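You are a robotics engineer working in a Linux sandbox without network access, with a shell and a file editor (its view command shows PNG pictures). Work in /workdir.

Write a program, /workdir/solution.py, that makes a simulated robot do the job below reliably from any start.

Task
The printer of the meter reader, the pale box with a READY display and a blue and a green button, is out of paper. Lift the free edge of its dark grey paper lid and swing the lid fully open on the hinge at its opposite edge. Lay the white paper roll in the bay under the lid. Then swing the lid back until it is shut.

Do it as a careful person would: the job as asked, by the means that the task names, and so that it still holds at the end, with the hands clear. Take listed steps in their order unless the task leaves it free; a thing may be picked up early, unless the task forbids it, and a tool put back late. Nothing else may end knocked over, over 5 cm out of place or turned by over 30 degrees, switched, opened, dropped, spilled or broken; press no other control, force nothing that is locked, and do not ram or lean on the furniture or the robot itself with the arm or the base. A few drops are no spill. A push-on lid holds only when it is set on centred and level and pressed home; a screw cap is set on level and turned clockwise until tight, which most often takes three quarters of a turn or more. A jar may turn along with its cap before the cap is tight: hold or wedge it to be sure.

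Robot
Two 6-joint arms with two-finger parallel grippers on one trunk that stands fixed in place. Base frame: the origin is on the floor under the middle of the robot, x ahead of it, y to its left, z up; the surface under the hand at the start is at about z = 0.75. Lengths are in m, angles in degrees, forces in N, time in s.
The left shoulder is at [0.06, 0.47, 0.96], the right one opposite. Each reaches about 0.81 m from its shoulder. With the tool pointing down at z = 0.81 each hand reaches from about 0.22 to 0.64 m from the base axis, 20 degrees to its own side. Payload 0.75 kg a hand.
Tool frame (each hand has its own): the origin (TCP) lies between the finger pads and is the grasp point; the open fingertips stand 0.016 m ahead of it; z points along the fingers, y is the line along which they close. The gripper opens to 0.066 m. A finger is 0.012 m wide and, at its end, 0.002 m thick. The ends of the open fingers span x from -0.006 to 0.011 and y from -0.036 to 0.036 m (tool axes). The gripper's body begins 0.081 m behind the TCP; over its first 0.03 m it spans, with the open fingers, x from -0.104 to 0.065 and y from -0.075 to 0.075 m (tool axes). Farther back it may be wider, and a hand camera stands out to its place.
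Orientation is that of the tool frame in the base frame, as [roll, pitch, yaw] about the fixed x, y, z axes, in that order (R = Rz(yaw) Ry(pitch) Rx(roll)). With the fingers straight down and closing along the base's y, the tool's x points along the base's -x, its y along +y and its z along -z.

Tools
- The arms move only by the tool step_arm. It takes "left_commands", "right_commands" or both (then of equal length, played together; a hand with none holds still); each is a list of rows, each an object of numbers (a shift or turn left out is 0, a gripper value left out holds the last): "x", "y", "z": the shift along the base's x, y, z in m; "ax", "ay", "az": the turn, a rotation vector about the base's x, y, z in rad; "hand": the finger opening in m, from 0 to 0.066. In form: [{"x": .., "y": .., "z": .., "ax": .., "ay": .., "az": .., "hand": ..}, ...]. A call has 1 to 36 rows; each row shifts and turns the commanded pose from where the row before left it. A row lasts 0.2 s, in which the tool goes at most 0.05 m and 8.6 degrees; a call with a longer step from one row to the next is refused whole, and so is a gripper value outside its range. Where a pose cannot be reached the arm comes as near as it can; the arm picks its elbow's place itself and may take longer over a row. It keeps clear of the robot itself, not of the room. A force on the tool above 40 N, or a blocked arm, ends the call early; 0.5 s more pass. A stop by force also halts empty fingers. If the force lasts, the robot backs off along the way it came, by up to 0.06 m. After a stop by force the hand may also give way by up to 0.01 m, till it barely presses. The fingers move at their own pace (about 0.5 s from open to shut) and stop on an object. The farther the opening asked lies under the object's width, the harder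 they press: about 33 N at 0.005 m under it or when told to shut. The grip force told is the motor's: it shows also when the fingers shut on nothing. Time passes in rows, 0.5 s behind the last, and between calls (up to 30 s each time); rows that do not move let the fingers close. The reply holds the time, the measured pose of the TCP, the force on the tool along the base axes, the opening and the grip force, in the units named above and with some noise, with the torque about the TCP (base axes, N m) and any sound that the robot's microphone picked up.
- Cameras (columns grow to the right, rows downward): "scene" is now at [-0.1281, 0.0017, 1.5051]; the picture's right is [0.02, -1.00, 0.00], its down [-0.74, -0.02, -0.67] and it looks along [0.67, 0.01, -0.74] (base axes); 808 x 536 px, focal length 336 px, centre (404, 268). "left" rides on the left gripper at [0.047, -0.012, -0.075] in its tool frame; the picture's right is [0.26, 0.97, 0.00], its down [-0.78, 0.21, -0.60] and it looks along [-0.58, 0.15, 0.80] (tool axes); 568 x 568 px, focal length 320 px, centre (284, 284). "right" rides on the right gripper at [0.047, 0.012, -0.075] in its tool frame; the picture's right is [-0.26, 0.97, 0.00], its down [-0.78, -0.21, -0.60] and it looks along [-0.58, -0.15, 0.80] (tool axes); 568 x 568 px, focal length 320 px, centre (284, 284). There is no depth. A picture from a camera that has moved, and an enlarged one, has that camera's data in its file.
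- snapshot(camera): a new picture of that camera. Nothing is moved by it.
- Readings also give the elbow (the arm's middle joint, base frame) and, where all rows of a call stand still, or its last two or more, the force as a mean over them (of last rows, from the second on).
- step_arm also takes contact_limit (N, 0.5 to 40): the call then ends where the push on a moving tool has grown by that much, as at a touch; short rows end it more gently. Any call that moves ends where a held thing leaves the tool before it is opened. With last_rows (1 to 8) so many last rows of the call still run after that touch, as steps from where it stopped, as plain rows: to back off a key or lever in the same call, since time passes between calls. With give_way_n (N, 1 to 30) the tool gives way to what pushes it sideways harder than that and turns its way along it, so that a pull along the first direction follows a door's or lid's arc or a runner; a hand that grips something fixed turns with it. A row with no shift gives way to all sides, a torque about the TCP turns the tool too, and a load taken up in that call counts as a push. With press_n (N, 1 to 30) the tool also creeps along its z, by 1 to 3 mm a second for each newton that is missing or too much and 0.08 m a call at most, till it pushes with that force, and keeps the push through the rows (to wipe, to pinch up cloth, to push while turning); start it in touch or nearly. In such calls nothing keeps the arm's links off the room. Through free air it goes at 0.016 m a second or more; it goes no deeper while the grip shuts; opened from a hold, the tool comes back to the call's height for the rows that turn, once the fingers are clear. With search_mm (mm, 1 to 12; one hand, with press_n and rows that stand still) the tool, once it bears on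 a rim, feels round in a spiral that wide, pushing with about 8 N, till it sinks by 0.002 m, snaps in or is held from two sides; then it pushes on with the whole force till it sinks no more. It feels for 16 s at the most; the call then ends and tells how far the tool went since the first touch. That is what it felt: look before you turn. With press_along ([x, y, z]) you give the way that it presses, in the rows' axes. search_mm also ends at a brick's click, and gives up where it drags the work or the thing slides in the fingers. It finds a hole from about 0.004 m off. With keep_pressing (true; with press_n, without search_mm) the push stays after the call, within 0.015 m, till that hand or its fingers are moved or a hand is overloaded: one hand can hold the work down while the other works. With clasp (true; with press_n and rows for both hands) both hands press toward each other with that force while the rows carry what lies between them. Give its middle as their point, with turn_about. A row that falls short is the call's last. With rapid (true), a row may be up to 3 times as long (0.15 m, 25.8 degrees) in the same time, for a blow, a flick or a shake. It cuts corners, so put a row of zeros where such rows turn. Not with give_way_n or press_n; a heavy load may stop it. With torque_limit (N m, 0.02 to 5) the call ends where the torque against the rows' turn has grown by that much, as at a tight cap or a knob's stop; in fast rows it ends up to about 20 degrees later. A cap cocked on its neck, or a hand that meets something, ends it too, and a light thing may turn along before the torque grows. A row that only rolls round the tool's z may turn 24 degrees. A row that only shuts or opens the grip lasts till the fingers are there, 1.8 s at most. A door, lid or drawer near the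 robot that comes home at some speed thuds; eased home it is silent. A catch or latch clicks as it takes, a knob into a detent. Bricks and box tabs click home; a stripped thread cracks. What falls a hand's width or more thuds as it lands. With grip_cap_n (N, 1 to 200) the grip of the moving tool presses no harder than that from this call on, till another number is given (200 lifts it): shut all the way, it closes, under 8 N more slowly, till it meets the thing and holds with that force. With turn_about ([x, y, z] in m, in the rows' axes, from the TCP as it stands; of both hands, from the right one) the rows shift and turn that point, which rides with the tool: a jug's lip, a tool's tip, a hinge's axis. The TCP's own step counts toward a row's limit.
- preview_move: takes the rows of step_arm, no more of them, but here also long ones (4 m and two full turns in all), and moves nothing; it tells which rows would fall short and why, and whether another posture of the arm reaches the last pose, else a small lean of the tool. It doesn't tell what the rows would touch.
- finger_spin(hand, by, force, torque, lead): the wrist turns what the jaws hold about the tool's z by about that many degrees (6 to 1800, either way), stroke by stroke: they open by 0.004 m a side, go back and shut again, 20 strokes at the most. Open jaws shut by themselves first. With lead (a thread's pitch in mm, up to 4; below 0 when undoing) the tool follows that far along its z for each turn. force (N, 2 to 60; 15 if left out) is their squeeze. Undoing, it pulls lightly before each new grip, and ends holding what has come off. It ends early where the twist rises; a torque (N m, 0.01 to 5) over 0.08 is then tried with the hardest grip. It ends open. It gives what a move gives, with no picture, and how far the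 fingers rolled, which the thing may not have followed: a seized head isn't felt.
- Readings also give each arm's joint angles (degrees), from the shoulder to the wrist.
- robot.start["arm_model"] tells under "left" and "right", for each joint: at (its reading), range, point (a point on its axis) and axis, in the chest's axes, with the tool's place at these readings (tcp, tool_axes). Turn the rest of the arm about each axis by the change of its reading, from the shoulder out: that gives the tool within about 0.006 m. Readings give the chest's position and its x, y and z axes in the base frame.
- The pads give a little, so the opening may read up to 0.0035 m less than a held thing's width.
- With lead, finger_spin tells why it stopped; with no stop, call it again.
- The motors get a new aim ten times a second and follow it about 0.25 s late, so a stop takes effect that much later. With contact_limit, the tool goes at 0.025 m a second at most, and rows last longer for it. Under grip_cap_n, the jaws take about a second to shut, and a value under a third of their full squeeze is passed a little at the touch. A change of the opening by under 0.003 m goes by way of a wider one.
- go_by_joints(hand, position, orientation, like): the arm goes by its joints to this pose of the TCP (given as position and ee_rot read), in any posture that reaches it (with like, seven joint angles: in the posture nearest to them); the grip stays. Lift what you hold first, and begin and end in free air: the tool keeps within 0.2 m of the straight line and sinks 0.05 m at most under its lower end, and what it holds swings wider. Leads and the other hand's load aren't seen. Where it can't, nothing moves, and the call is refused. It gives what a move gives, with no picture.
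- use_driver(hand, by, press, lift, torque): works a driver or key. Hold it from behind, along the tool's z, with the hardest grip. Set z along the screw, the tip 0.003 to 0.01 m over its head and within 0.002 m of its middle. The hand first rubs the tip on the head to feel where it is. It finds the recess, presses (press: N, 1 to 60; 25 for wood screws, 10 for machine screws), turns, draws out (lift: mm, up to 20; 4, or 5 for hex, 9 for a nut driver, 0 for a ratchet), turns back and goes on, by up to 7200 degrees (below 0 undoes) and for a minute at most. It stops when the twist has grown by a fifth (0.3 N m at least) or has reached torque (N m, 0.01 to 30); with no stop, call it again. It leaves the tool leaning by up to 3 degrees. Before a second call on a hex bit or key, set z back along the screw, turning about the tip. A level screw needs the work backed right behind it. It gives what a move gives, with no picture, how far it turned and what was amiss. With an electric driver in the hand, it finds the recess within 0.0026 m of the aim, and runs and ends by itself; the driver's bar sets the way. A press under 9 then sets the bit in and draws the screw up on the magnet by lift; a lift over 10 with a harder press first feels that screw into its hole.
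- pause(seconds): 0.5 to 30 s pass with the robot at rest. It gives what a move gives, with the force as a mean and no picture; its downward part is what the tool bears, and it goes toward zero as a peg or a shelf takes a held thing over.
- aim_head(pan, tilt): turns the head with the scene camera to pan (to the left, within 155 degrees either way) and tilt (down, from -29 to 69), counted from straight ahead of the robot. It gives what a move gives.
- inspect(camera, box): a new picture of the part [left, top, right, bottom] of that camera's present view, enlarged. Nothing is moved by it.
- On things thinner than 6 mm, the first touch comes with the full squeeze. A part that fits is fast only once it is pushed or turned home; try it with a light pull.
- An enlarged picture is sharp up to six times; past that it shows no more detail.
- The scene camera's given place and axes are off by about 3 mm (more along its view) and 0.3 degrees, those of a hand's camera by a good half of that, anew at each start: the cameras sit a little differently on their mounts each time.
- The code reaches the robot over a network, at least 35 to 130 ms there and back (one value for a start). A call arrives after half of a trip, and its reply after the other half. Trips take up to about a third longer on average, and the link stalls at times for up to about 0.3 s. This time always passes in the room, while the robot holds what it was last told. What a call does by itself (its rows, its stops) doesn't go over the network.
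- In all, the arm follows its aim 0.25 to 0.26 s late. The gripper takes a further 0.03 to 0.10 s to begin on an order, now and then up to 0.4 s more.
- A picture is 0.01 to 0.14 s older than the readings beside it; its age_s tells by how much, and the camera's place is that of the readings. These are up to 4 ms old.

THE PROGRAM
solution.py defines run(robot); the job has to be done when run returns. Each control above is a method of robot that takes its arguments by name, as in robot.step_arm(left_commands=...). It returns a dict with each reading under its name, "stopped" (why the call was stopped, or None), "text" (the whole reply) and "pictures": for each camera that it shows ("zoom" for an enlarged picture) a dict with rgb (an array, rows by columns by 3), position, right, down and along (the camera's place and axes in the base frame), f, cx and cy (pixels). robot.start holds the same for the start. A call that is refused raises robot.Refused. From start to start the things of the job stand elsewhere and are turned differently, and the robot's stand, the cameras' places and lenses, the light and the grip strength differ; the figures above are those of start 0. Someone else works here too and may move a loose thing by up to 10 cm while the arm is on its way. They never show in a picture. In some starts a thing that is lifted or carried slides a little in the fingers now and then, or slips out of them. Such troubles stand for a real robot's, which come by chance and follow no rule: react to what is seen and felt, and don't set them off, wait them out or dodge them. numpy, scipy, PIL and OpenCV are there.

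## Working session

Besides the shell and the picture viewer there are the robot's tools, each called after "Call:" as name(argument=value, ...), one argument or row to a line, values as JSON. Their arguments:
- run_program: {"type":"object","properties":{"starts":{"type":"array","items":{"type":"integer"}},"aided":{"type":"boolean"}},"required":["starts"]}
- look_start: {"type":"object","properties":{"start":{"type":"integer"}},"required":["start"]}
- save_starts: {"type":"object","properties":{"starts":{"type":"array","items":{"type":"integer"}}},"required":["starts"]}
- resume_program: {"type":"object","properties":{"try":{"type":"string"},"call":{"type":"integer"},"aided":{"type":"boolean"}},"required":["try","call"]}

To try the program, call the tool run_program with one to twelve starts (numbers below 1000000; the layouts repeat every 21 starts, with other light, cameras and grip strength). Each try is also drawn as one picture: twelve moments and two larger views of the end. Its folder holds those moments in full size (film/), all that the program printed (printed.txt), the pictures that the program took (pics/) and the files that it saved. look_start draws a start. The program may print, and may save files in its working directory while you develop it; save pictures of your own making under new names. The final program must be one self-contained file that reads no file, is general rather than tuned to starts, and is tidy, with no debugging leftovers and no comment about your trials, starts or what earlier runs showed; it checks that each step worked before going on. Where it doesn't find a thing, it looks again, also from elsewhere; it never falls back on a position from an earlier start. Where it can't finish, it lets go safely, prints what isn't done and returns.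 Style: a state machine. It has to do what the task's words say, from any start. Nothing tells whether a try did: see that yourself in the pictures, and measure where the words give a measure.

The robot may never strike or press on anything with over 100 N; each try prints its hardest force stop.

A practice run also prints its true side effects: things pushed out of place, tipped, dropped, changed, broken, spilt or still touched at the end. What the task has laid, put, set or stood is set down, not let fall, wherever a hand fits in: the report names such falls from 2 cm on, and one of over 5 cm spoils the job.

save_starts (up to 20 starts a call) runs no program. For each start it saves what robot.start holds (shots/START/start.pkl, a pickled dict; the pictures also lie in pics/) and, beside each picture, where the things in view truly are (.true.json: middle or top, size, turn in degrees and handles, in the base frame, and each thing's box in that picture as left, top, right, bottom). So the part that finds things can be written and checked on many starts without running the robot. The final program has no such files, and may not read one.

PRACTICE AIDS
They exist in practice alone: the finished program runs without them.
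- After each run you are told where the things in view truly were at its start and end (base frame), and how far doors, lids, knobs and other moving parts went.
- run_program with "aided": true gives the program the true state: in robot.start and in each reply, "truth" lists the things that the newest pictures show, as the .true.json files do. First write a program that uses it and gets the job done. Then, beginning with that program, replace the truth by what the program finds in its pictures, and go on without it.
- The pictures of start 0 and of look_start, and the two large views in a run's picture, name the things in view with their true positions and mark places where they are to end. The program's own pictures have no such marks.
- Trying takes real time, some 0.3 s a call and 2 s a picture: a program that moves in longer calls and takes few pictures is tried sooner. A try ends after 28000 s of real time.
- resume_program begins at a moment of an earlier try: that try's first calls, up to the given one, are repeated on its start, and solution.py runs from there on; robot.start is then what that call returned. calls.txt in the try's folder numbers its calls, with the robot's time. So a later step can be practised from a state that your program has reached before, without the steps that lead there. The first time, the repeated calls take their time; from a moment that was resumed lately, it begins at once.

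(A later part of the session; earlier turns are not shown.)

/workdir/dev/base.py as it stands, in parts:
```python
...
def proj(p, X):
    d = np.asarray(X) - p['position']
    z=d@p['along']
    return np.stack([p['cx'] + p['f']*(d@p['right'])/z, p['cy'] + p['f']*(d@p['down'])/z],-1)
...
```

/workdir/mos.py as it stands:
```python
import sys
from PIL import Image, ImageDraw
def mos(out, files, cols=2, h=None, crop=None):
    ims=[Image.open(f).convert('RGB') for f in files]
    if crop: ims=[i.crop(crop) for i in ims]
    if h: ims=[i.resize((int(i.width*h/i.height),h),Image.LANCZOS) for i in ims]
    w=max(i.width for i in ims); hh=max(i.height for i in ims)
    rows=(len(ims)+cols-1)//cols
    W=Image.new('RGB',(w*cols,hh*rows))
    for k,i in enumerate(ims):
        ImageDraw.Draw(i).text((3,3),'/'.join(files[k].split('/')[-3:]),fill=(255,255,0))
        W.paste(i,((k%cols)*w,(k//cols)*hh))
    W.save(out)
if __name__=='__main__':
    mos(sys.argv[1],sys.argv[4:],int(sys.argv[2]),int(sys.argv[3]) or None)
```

View /workdir/pics/a.png

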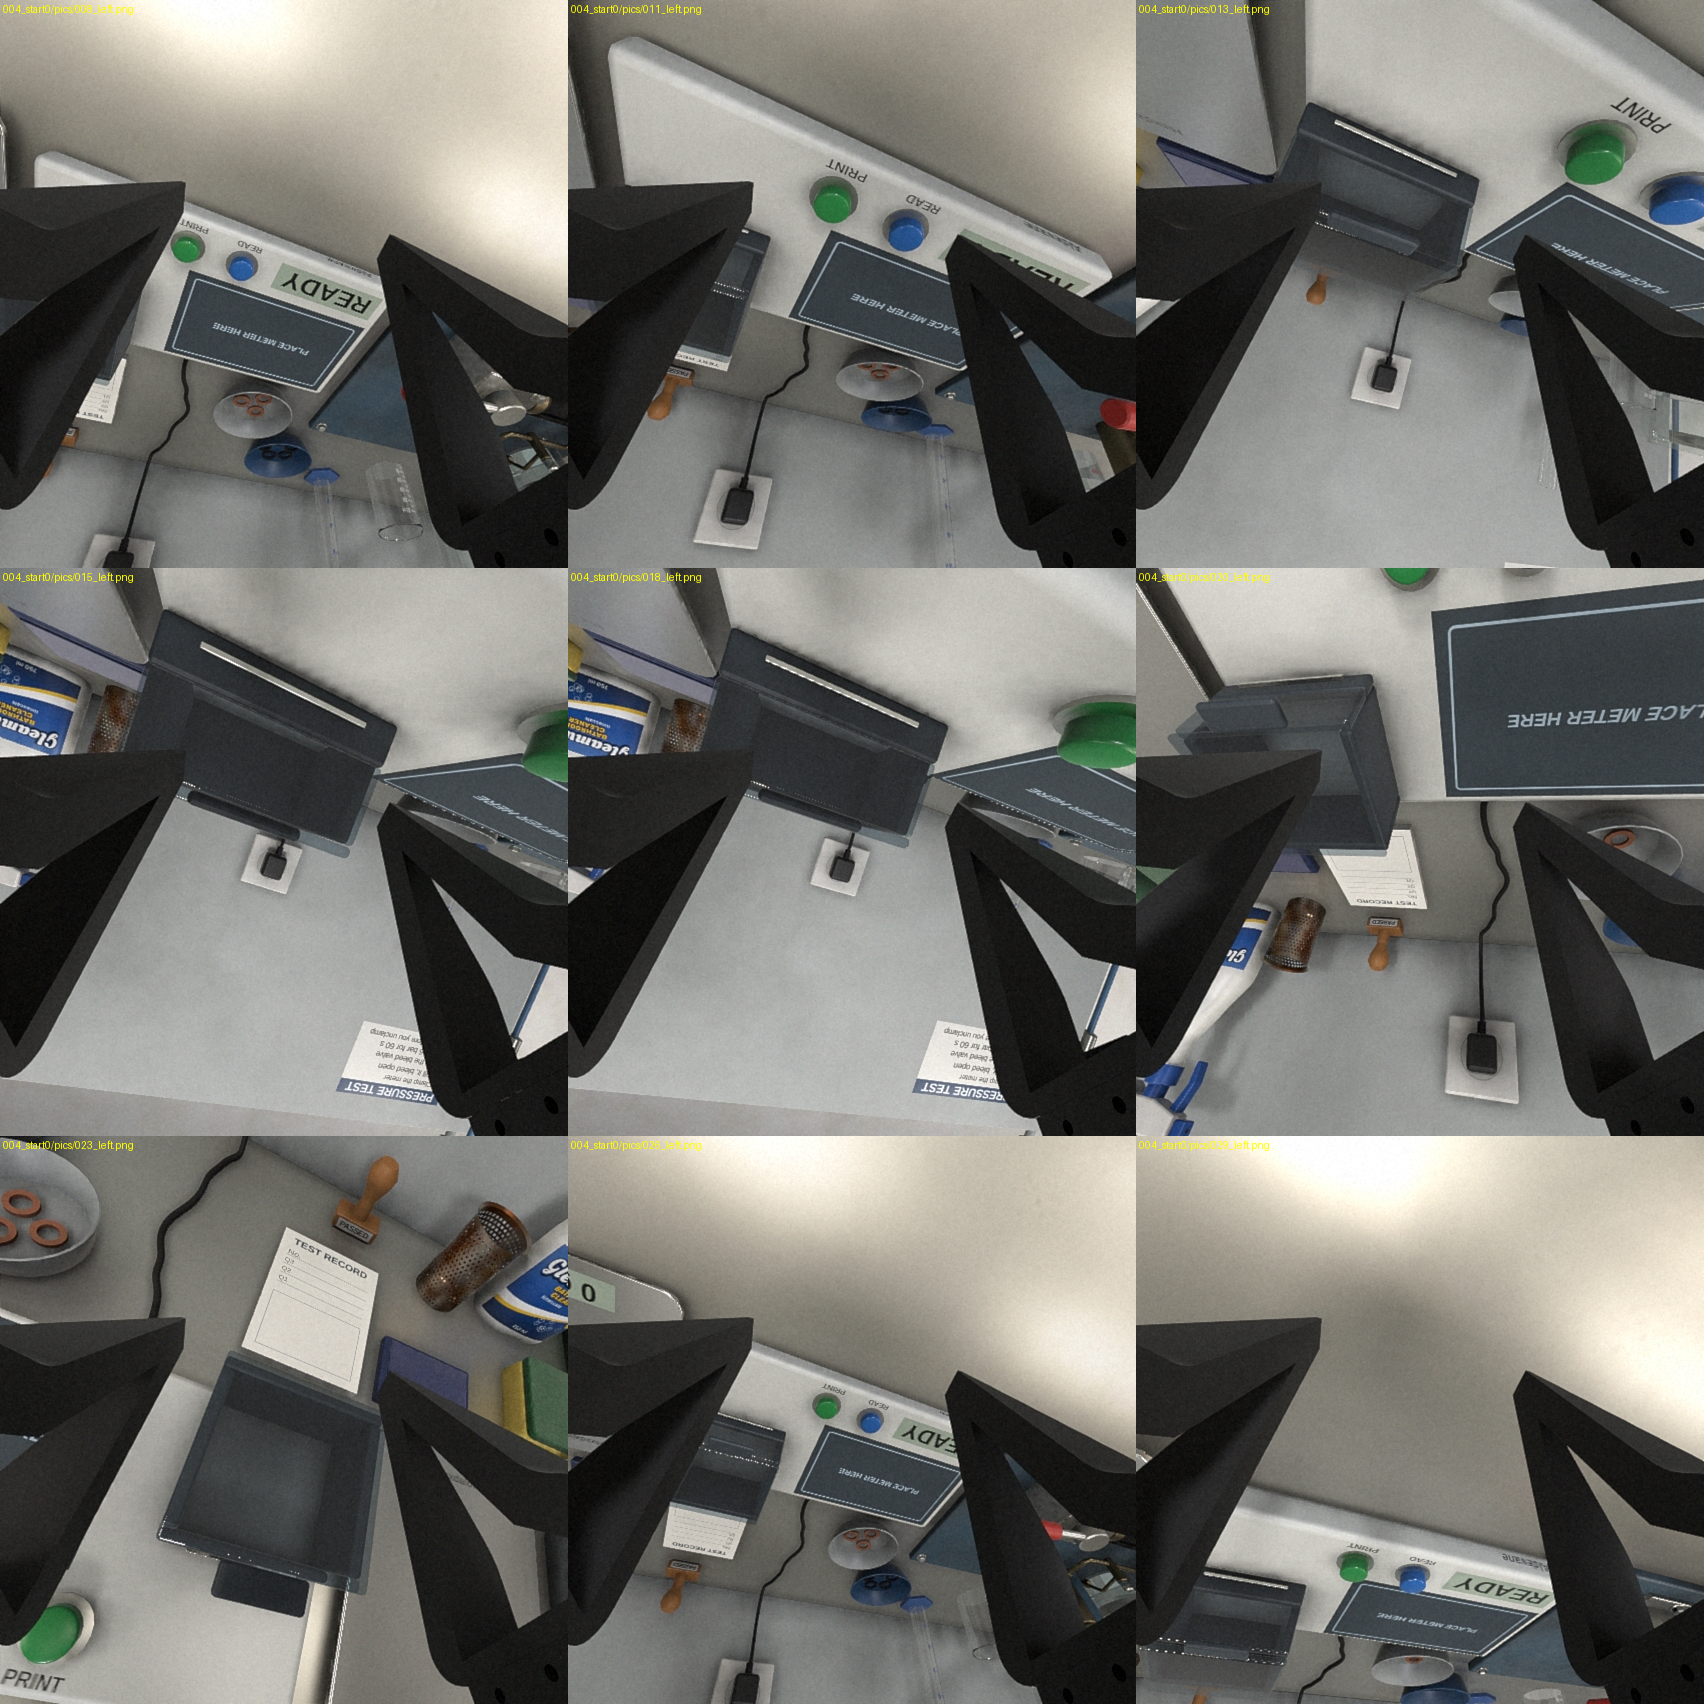

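```bash
cd /workdir; P=runs/004_start0/pics; python3 mos.py pics/a.png 2 0 $P/*_zoom.png
```

```text
(no output)
```

View /workdir/pics/a.png

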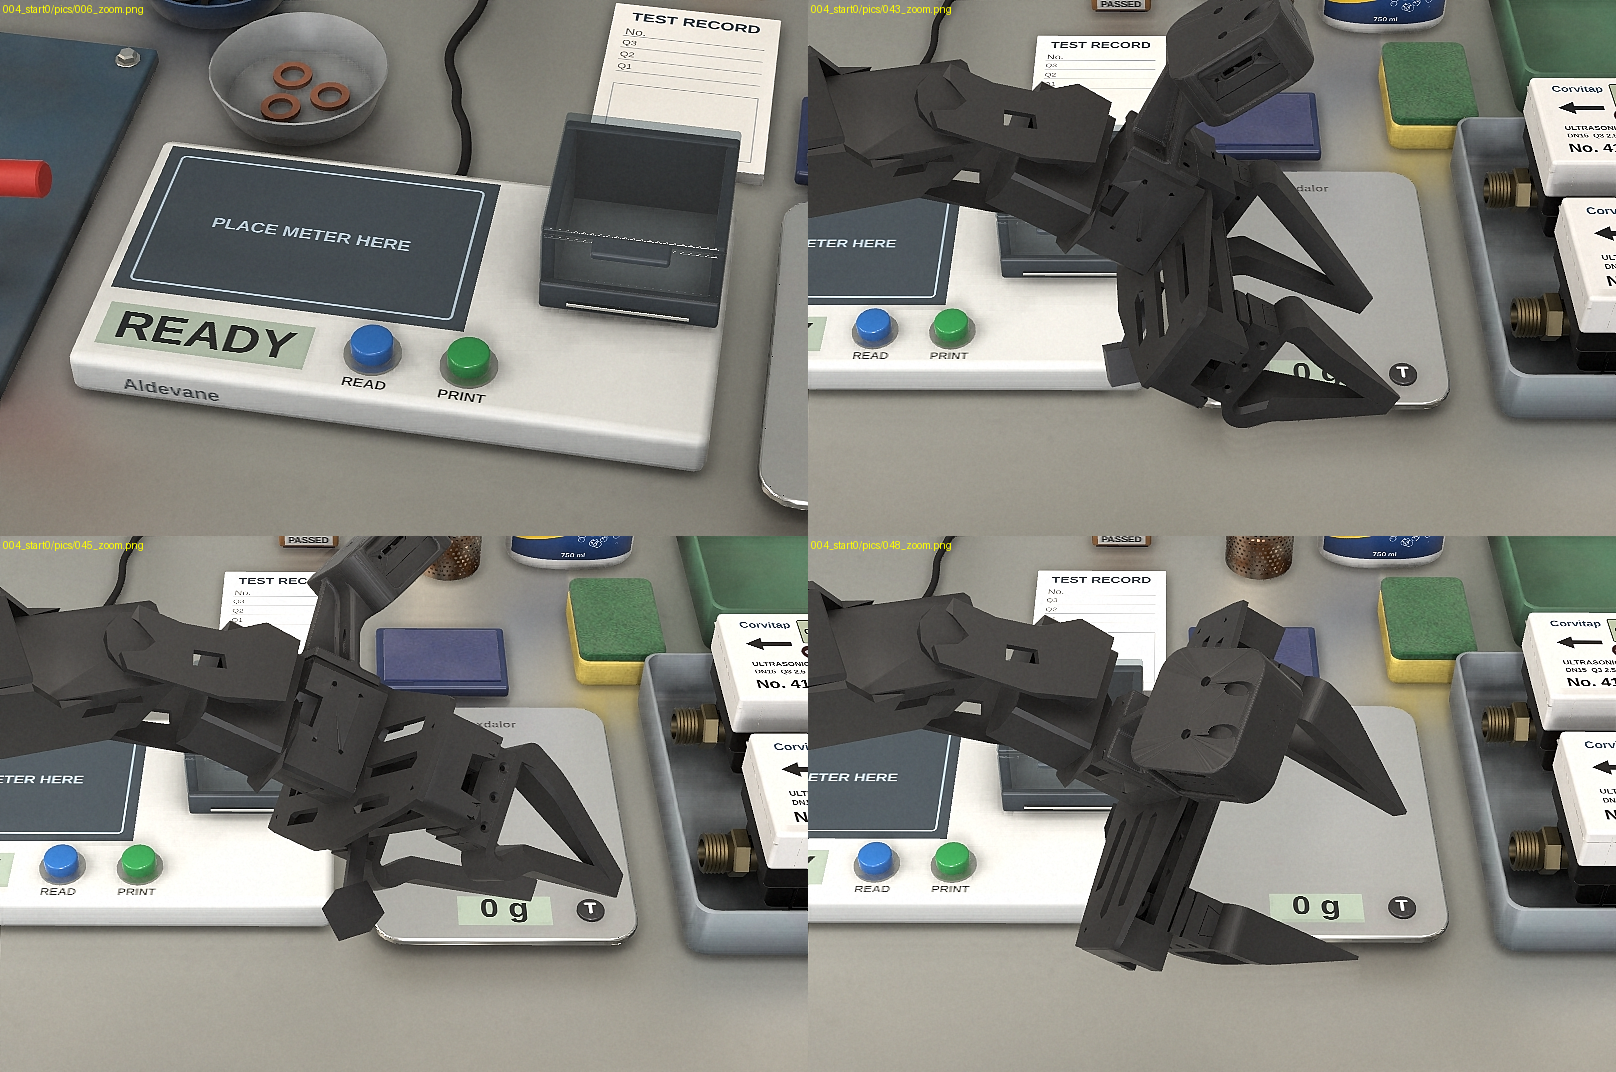

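```bash
cd /workdir; P=runs/004_start0/pics; python3 mos.py pics/a.png 2 0 $P/029_left.png $P/032_left.png $P/034_left.png $P/036_left.png; python3 -c "
from PIL import Image
import numpy as np
a=np.array(Image.open('pics/a.png')).astype(float)
Image.fromarray((255*(a/255)**0.55).astype('uint8')).save('pics/a.png')"; cat $P/029_left.json; cat runs/004_start0/calls.txt | sed -n 26,38p
```

```text
{"position": [0.2822, 0.0917, 0.9204], "right": [-0.2504, 0.9682, 0.0051], "down": [0.7785, 0.1982, 0.5955], "along": [0.5756, 0.1531, -0.8034], "f": 320.1, "cx": 284.0, "cy": 284.0, "age_s": 0.037}26 43.8 s snapshot
27 45.8 s step_arm
28 45.9 s snapshot
29 48.0 s step_arm
30 48.1 s snapshot
31 49.4 s aim_head
32 49.5 s snapshot
33 51.8 s step_arm
34 57.0 s step_arm
35 57.2 s inspect
36 59.7 s step_arm
37 59.8 s inspect
38 63.7 s step_arm
```

View /workdir/pics/a.png

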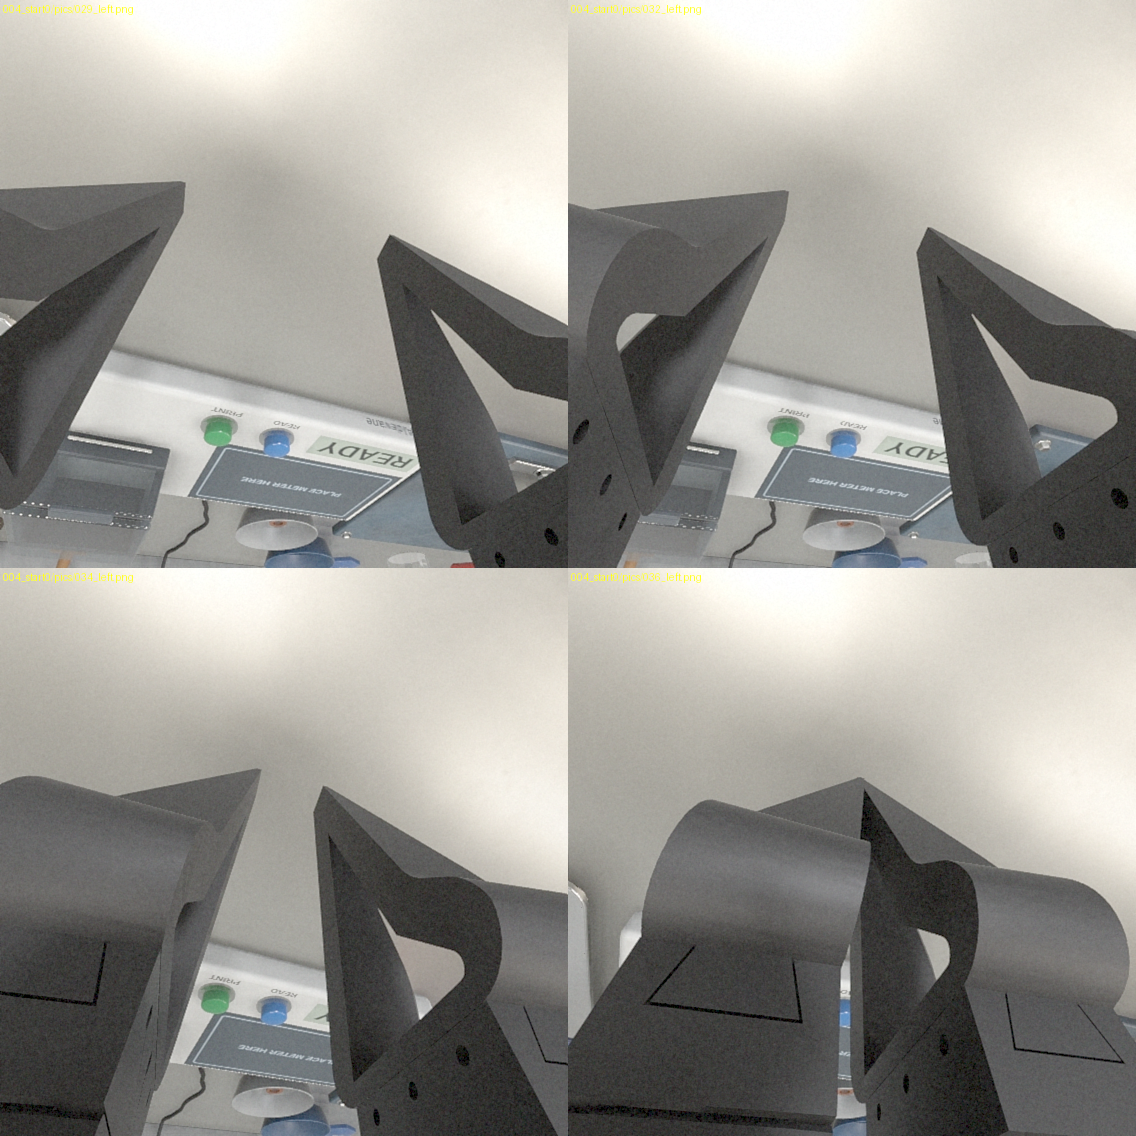

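```bash
cd /workdir/dev; python3 - <<'EOF'
from base import *
import json,pickle
s=pickle.load(open('../shots/0/start.pkl','rb'))
for side in ('left','right'):
    p=s['pictures'][side]; R=Rot.from_euler('xyz',s[side+'_ee_rot'],degrees=True).as_matrix(); t=np.array(s[side+'_position'])
    C=R.T@(p['position']-t); M=R.T@np.c_[p['right'],p['down'],p['along']]; print(C,M.T)
    if side=='left': CL,ML=C,M
def hit(u,v,y):
    r=ML@np.array([(u-284)/320.1,(v-284)/320.1,1]); return ((CL+r*(y-CL[1])/r[1])*1e3).round(1)
print('+y finger, gap 66')
for u,v in [(390,235),(378,259),(405,283),(431,530),(448,548),(516,328),(568,335),(462,525)]: print(hit(u,v,0.033))
print('gap 45')
for u,v in [(361,228),(349,251),(389,530),(466,320),(540,326),(568,400),(568,450),(420,540)]: print(hit(u,v,0.0225))
print('gap 20')
for u,v in [(323,218),(314,243),(336,520),(411,308),(450,309),(490,335),(501,380),(486,432),(360,540)]: print(hit(u,v,0.01))
print('-y finger, gap 66')
for u,v in [(185,182),(184,212),(25,497),(50,229)]: print(hit(u,v,-0.033))
# outer ridge: triangulate with the finger travel
def ray(u,v): return ML@np.array([(u-284)/320.1,(v-284)/320.1,1])
def tri(obs):
    Am=[];b=[]
    for u,v,dy in obs:
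        r=ray(u,v); r/=np.linalg.norm(r); P=np.eye(3)-np.outer(r,r); Am.append(P); b.append(P@(CL-np.array([0,dy,0])))
    return (np.linalg.lstsq(np.vstack(Am),np.concatenate(b),rcond=None)[0]*1e3).round(1)
print('tip +y',tri([(390,235,.033),(361,228,.0225),(323,218,.01)]),tri([(378,259,.033),(349,251,.0225),(314,243,.01)]))
print('tip -y',tri([(185,182,-.033),(220,191,-.0225),(261,201,-.01)]))
print('knuckle outer -y',tri([(30,208,-.01),(140,232,0)]), 'ridge/knuckle cross',tri([(120,227,-.01),(190,244,0)]))
# ridge line through the tip: intersect the planes of sight
def plane(a,b,dy):
    n=np.cross(ray(*a),ray(*b)); return n/np.linalg.norm(n)
for n1,n2 in [(plane((185,182),(0,189),0),plane((261,201),(120,227),0)),(plane((390,235),(568,337),0),plane((323,218),(473,310),0))]:
    d=np.cross(n1,n2); print('ridge dir',d/d[2])
EOF
```

```text
[ 0.0468 -0.0122 -0.0749] [[ 0.2546  0.967   0.0013]
 [-0.7755  0.2049 -0.5972]
 [-0.5778  0.151   0.8021]]
[ 0.0461  0.0135 -0.0756] [[-0.2571  0.9664 -0.0008]
 [-0.7744 -0.2065 -0.5982]
 [-0.5781 -0.1531  0.8014]]
+y finger, gap 66
[ 8.2 33.  17.1]
[-1.  33.  16.8]
[ 4.8 33.  -4.3]
[-16.7  33.  -54.2]
[-13.5  33.  -57.7]
[ 21.1  33.  -37.8]
[ 26.1  33.  -44.1]
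[ -8.   33.  -55.9]
gap 45
[ 8.7 22.5 15.7]
[-0.7 22.5 17.2]
[-13.8  22.5 -55.8]
[ 21.8  22.5 -39.6]
[ 29.4  22.5 -48.4]
[ 26.5  22.5 -56. ]
[ 23.3  22.5 -59.5]
[ -5.4  22.5 -59.3]
gap 20
[ 8.8 10.  16. ]
[-0.2 10.  15.9]
[ -6.9  10.  -57.3]
[ 25.2  10.  -44.2]
[ 29.9  10.  -49.7]
[ 32.   10.  -55.3]
[ 30.4  10.  -58.9]
[ 26.6  10.  -61.2]
[  0.3  10.  -61.6]
-y finger, gap 66
[  7.  -33.   21.6]
[ -4.  -33.   23.6]
[ -7.7 -33.  -57.9]
[ 24.6 -33.  -43.1]
tip +y [ 7.9  0.6 18. ] [-1.4  0.5 18. ]
tip -y [ 8.   0.5 19.1]
knuckle outer -y [ 28.9 -22.3 -46.4] ridge/knuckle cross [ 20.5 -19.8 -33.1]
ridge dir [-0.2078  0.4576  1.    ]
ridge dir [-0.0133 -1.0358  1.    ]
```

```bash
cd /workdir/dev; cat > util.py <<'EOF'
from base import *
import json
from PIL import Image
def load(f):
    f=f.replace('.png','')
    p={k:np.array(v) if isinstance(v,list) else v for k,v in json.load(open(f+'.json')).items()}
    p['rgb']=np.array(Image.open(f+'.png').convert('RGB')); return p
def hit(p,u,v,z):
    r=p['along']+(u-p['cx'])/p['f']*p['right']+(v-p['cy'])/p['f']*p['down']
    o=p['position']; return o+r*(z-o[2])/r[2]
def save(f,a): Image.fromarray(np.clip(a,0,255).astype('uint8')).save(f)
EOF
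python3 - <<'EOF'
from util import *
p=load('../runs/004_start0/pics/006_zoom')
O=np.array([0.623,0.065,0.78])
off=(hit(p,468.5,351.5,.793)-[0.529,0.14,.793]+hit(p,372.5,339,.793)-[0.529,0.19,.793])/2
print(off,hit(p,468.5,351.5,.793),hit(p,372.5,339,.793))
p['position']=p['position']-off
s=4000
xs=np.arange(0.07,-0.15,-1/s); ys=np.arange(0.30,-0.07,-1/s)
X,Y=np.meshgrid(xs,ys,indexing='ij')
uv=proj(p,np.stack([X,Y,0*X],-1)+O).astype('f4')
im=cv2.remap(p['rgb'],uv[...,0],uv[...,1],cv2.INTER_CUBIC)
for x in np.arange(-0.14,0.07,0.02):
    r=int(round((0.07-x)*s)); im[r,::4]=(255,0,0); cv2.putText(im,'%d'%round(x*1e3),(2,r),0,.5,(255,0,0))
for y in np.arange(-0.06,0.3,0.02):
    c=int(round((0.3-y)*s)); im[::4,c]=(255,0,0); cv2.putText(im,'%d'%round(y*1e3),(c,12),0,.5,(255,0,0))
save('../pics/a.png',im)
EOF
```

```text
[-0.0023 -0.004  -0.    ] [0.5266 0.1362 0.793 ] [0.5268 0.1857 0.793 ]
```

View /workdir/pics/a.png

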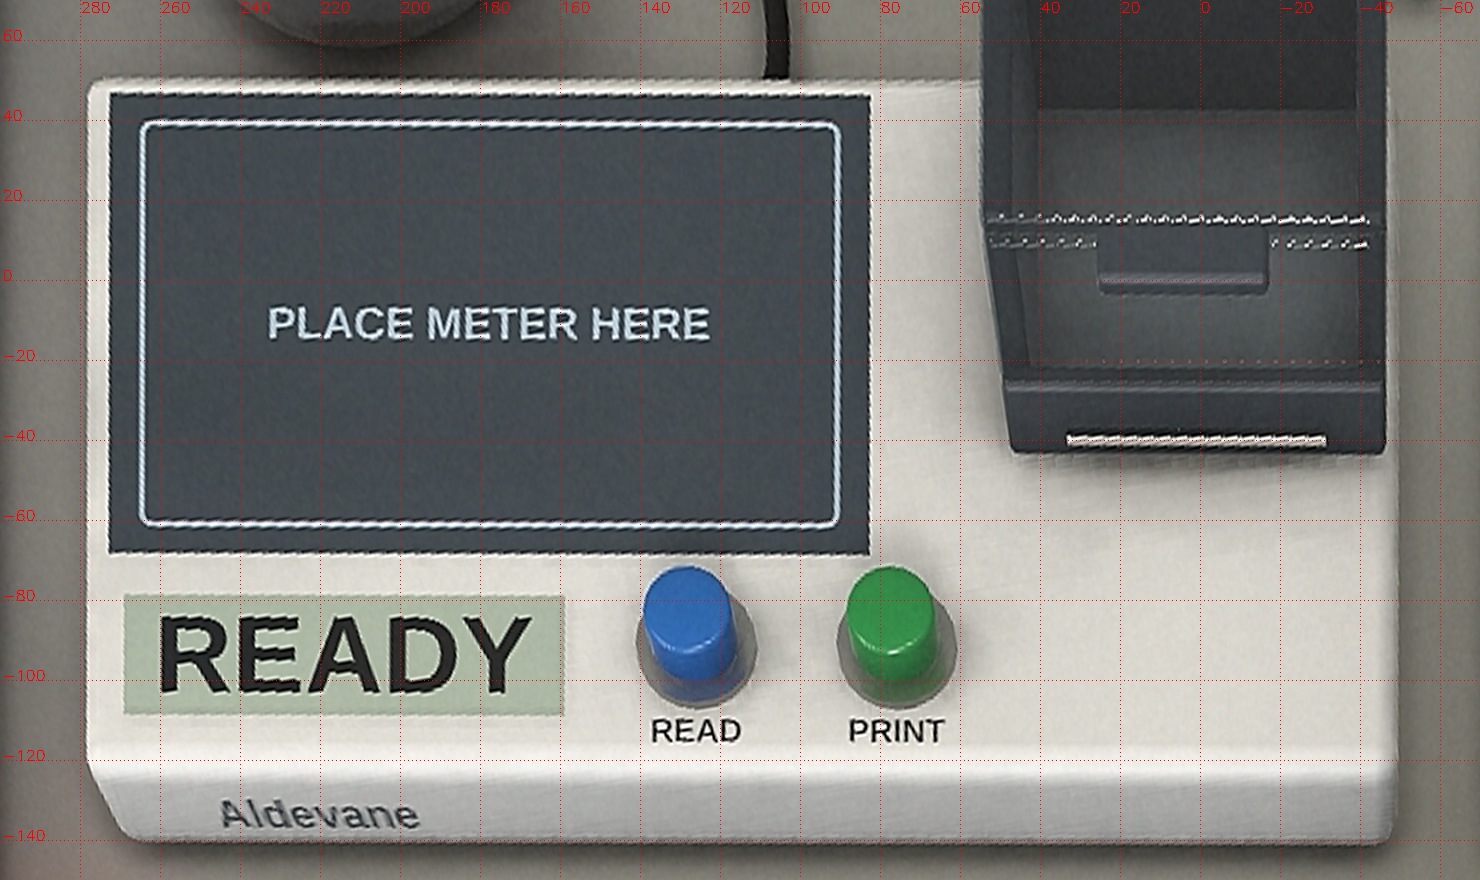

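```bash
cd /workdir/dev; cat > fit0.py <<'EOF'
from util import *
from scipy.optimize import least_squares
from scipy.ndimage import map_coordinates, gaussian_filter
O=np.array([0.623,0.065,0.78])
G0=dict(px0=-.0685,px1=.0465,py0=.0825,py1=.2735,dx0=-.109,dx1=-.079,dy0=.16,dy1=.27,hx0=-.045,hx1=.047,hy1=.047,hy0=-.047,br=.011,bz=.012,bx=-.094,gy=.075,by=.125,pz=0.0005)
FING=[np.array([(190,175),(190,215),(30,515),(-5,520),(-5,183)]),np.array([(390,228),(575,332),(575,575),(455,575),(422,535),(370,259)])]
def seg(a,b,n,bright):
    a,b=np.array(a,float),np.array(b,float); t=np.linspace(.08,.92,n)[:,None]
    return np.c_[a+(b-a)*t,np.tile((b-a)/np.linalg.norm(b-a),(n,1)),np.tile(bright,(n,1))]
def rect(x0,x1,y0,y1,z,n,m):
    return [seg((x0,y0,z),(x0,y1,z),n,(-1,0,0)),seg((x1,y0,z),(x1,y1,z),n,(1,0,0)),seg((x0,y0,z),(x1,y0,z),m,(0,-1,0)),seg((x0,y1,z),(x1,y1,z),m,(0,1,0))]
def edges(g,C):
    E=rect(g['px0'],g['px1'],g['py0'],g['py1'],g['pz'],40,30)+rect(g['dx0'],g['dx1'],g['dy0'],g['dy1'],g['pz'],16,6)
    if C[0]<-.05: E.append(seg((g['hx0'],g['hy0'],0),(g['hx0'],g['hy1'],0),30,(-1,0,0)))
    if C[1]>.052:
        E.append(seg((g['hx0'],g['hy1'],0),(g['hx1'],g['hy1'],0),30,(0,1,0)))
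    elif C[0]<-.05: E.append(seg((g['hx0'],g['hy1'],0),(g['hx0'],g['hy1'],.014),6,(0,1,0)))
    for y in (g['gy'],g['by']):
        c=np.array([g['bx'],y,g['bz']]); h=np.arctan2(*(c-C)[1::-1])
        for a in h+np.radians(np.linspace(-80,80,13)):
            d=np.array([np.cos(a),np.sin(a),0]); E.append(np.r_[c+d*g['br'],-d[1],d[0],0,d][None])
    return np.vstack(E)
def cam(p,x):
    R=Rot.from_rotvec(x[3:6]).as_matrix()
    return dict(p,position=p['position']+x[:3],right=R@p['right'],down=R@p['down'],along=R@p['along'])
def measure(q,E,rng,im,mask):
    X=E[:,:3]; uv=proj(q,X); t=proj(q,X+1e-4*E[:,3:6])-uv; t/=np.linalg.norm(t,axis=1,keepdims=True)
    n=t[:,::-1]*[1,-1]; n*=np.sign(((proj(q,X+1e-4*E[:,6:9])-uv)*n).sum(1))[:,None]
    s=np.arange(-rng-1,rng+1.01,.5)
    P=uv[:,None]+s[None,:,None]*n[:,None]-.5
    prof=sum(map_coordinates(im,(P+k*t[:,None])[...,::-1].transpose(2,0,1),order=1,mode='nearest') for k in(-1.5,0,1.5))/3
    gr=prof[:,2:]-prof[:,:-2]; s=s[1:-1]
    k=(gr*np.exp(-.5*(s/rng)**2))[:,1:-1].argmax(1)+1; i=np.arange(len(k))
    a,b,c=gr[i,k-1],gr[i,k],gr[i,k+1]
    d=s[k]+.5*np.clip(.5*(a-c)/np.minimum(a-2*b+c,-1e-6),-1,1)
    f=uv+d[:,None]*n; h,w=im.shape
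    ok=(b>5)&(uv>3).all(1)&(uv<[w-3,h-3]).all(1)&((X-q['position'])@q['along']>.01)
    ok&=~mask[np.clip(uv[:,1].astype(int),0,h-1),np.clip(uv[:,0].astype(int),0,w-1)]
    return f,n,ok
def fit(p,g,x0,hand=True,ranges=(14,8,4,2,2)):
    im=gaussian_filter(p['rgb'][...,0].astype('f4'),.7); mask=np.zeros(im.shape,'u1')
    if hand: cv2.fillPoly(mask,FING,1); mask=cv2.dilate(mask,np.ones((9,9)))
    x=np.array(x0,float)
    for rng in ranges:
        q=cam(p,x); E=edges(g,q['position']); f,n,ok=measure(q,E,rng,im,mask>0)
        r=least_squares(lambda x:np.r_[((proj(cam(p,x),E[ok,:3])-f[ok])*n[ok]).sum(1),x[:3]/.02,x[3:]/.2],x,loss='cauchy',f_scale=max(.5,rng/4),x_scale=[.01]*3+[.05]*3)
        x=r.x
    return x,(q['position'].copy(),f,n,ok),r.fun[:-6]
def draw(p,x,g,m):
    q=cam(p,x); im=p['rgb'].copy(); E=edges(g,q['position'])
    for uv,o in zip(proj(q,E[:,:3]),m[3]): 
        if np.abs(uv).max()<3000: cv2.circle(im,tuple(int(v) for v in uv),1,(255,0,0) if o else (255,255,0),-1)
    return im
def inP(p,O=O,R=np.eye(3)): return dict(p,position=R.T@(p['position']-O),right=R.T@p['right'],down=R.T@p['down'],along=R.T@p['along'])
EOF
cat > ba.py <<'EOF'
from fit0 import *
import glob
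fs=sorted(glob.glob('../runs/004_start0/pics/*_left.png'))[0:10]+['../runs/003_start0/pics/003_left.png']
ps=[inP(load(f)) for f in fs]; g=dict(G0)
p=ps[1]
x0=least_squares(lambda x:np.r_[(proj(cam(p,x),np.array([[-.094,.075,.008],[-.094,.125,.008],[-.0685,.0825,0],[.0465,.0825,0],[.0465,.2735,0]]))-[[187,247],[242,267],[188,270],[163,351],[322,392]]).ravel(),x[:3]/.01],np.zeros(6)).x
print(x0)
xs=[fit(p,g,x0,ranges=(20,14,8,4,2))[0] for p in ps]
fs+=['../runs/004_start0/pics/006_zoom.png']; ps.append(inP(load(fs[-1]))); xs.append(fit(ps[-1],g,[.002,.004,0,0,0,0],False)[0])
free=[k for k in g if k not in('bx','gy','py1')]; g['py1']=0.275; free+=['py1']; free.remove('by'); free.remove('pz')
for it in range(3):
    out=[fit(p,g,x,'left' in f,(4,2)) for p,x,f in zip(ps,xs,fs)]; xs=[o[0] for o in out]
    use=[i for i,o in enumerate(out) if np.median(np.abs(o[2]))<.4 and len(o[2])>70]
    def res(v):
        gg=dict(g,**dict(zip(free,v[:len(free)]))); r=[]
        for j,i in enumerate(use):
            C,f,n,ok=out[i][1]; x=v[len(free)+6*j:][:6]
            r.append(((proj(cam(ps[i],x),edges(gg,C)[ok,:3])-f[ok])*n[ok]).sum(1))
        r.append([(gg['px0']+gg['px1']+.022)*0,(gg['hy1']-.047)*0,(gg['hy0']+.047)*1e3,(gg['hx1']-.047)*1e3,(gg['py1']-gg['py0']-.19)*3e3])
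        return np.concatenate(r)
    v=least_squares(res,np.r_[[g[k] for k in free],np.concatenate([xs[i] for i in use])],loss='cauchy',f_scale=.5,x_scale=.01,max_nfev=15).x
    g.update(zip(free,v))
    for j,i in enumerate(use): xs[i]=v[len(free)+6*j:][:6]
    print(use,{k:round(float(v)*1e3,1) for k,v in g.items()})
ims=[]
for f,p,x in zip(fs,ps,xs):
    x,m,r=fit(p,g,x,'left' in f,(4,2)); M=np.c_[p['right'],p['down'],p['along']]
    ML=np.array([[ 0.2546,0.967,0.0013],[-0.7755,0.2049,-0.5972],[-0.5778,0.151,0.8021]]).T
    R=M@ML.T; lever=R@(np.array([0,0,.016])-[.0468,-.0122,-.0749])
    print(f[-12:],len(r),np.median(np.abs(r)).round(2),'cam',(x[:3]*1e3).round(1),'tip',((x[:3]+Rot.from_rotvec(x[3:]).apply(lever)-lever)*1e3).round(1),'rot',np.degrees(x[3:]).round(1),'rot in tool',np.degrees(R.T@x[3:]).round(1))
    ims.append(cv2.resize(draw(p,x,g,m),(400,400),interpolation=cv2.INTER_AREA))
save('../pics/a.png',np.vstack([np.hstack(ims[i:i+4]) for i in (0,4,8)]))
EOF
time python3 ba.py
```

```text
[ 0.0104 -0.0029 -0.0051  0.009   0.0168  0.1473]
[0, 1, 2, 4, 5, 6, 8, 10, 11] {'px0': -69.8, 'px1': 44.5, 'py0': 82.3, 'py1': 273.0, 'dx0': -110.4, 'dx1': -80.4, 'dy0': 158.5, 'dy1': 269.1, 'hx0': -44.5, 'hx1': 47.0, 'hy1': 46.6, 'hy0': -47.0, 'br': 10.9, 'bz': 11.1, 'bx': -94.0, 'gy': 75.0, 'by': 125.0, 'pz': 0.5}
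[0, 1, 2, 3, 4, 6, 8, 10, 11] {'px0': -70.4, 'px1': 44.1, 'py0': 82.1, 'py1': 272.0, 'dx0': -110.9, 'dx1': -80.9, 'dy0': 158.1, 'dy1': 268.1, 'hx0': -44.9, 'hx1': 47.0, 'hy1': 46.4, 'hy0': -47.0, 'br': 10.9, 'bz': 10.4, 'bx': -94.0, 'gy': 75.0, 'by': 125.0, 'pz': 0.5}
[0, 1, 2, 4, 5, 6, 8, 10, 11] {'px0': -70.0, 'px1': 44.5, 'py0': 82.2, 'py1': 272.2, 'dx0': -110.5, 'dx1': -80.5, 'dy0': 158.3, 'dy1': 268.4, 'hx0': -44.5, 'hx1': 47.0, 'hy1': 46.4, 'hy0': -47.0, 'br': 10.9, 'bz': 11.0, 'bx': -94.0, 'gy': 75.0, 'by': 125.0, 'pz': 0.5}
000_left.png 206 0.06 cam [ 4.  -4.6  5.3] tip [-0.8  3.4  4.4] rot [0.7 1.3 8.9] rot in tool [-0.7  1.4 -8.9]
008_left.png 202 0.05 cam [ 5.1 -5.4  5.5] tip [-0.   2.4  4.4] rot [0.6 1.6 9. ] rot in tool [-0.5  1.6 -9. ]
011_left.png 159 0.06 cam [ 4.  -4.1  5.1] tip [-0.4  3.8  2.9] rot [-1.7  1.4  8.8] rot in tool [-0.5  1.4 -9. ]
013_left.png 112 0.4 cam [ 2.7 -2.3 -2.7] tip [ 0.7  6.6 -3.6] rot [-3.3 -0.   6.9] rot in tool [-1.9 -0.  -7.4]
015_left.png 84 0.23 cam [ 25.8 -40.1   4. ] tip [14.6 -5.8 -4.9] rot [ 0.7  5.5 20. ] rot in tool [-17.8   5.4  -9.3]
018_left.png 100 0.26 cam [ 19.1 -41.3   7.9] tip [  9.4 -10.2  -1.2] rot [-0.   5.3 18.2] rot in tool [-15.4   5.7  -9.4]
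020_left.png 155 0.11 cam [-0.  -4.8  4.5] tip [-0.5  3.   1.7] rot [-1.9  2.9  8.6] rot in tool [ 0.4  1.5 -9.1]
023_left.png 9 0.26 cam [ -1.4   6.8 -66.5] tip [-11.5  13.5 -72.3] rot [0.2 6.9 7.5] rot in tool [ 6.4 -7.  -3.5]
026_left.png 199 0.1 cam [ 4.8 -4.7  5.2] tip [-0.1  3.3  4.5] rot [0.9 1.4 8.8] rot in tool [-0.7  1.5 -8.8]
029_left.png 210 0.65 cam [ 0.8  6.1 -9.1] tip [-0.6 14.4 -8.3] rot [ 1.7 -0.4  7. ] rot in tool [-1.7 -0.3 -7. ]
003_left.png 230 0.08 cam [ 4.1 -4.2  4.8] tip [1.6 5.1 2.1] rot [-5.4  0.7  7.4] rot in tool [-1.3  0.7 -9.1]
006_zoom.png 246 0.1 cam [2.8 0.9 0.1] tip [2.7 1.2 0.1] rot [0.1 0.1 0.2] rot in tool [ 0.2 -0.1  0.1]
real	0m16.160s
user	0m20.064s
sys	0m0.159s
```

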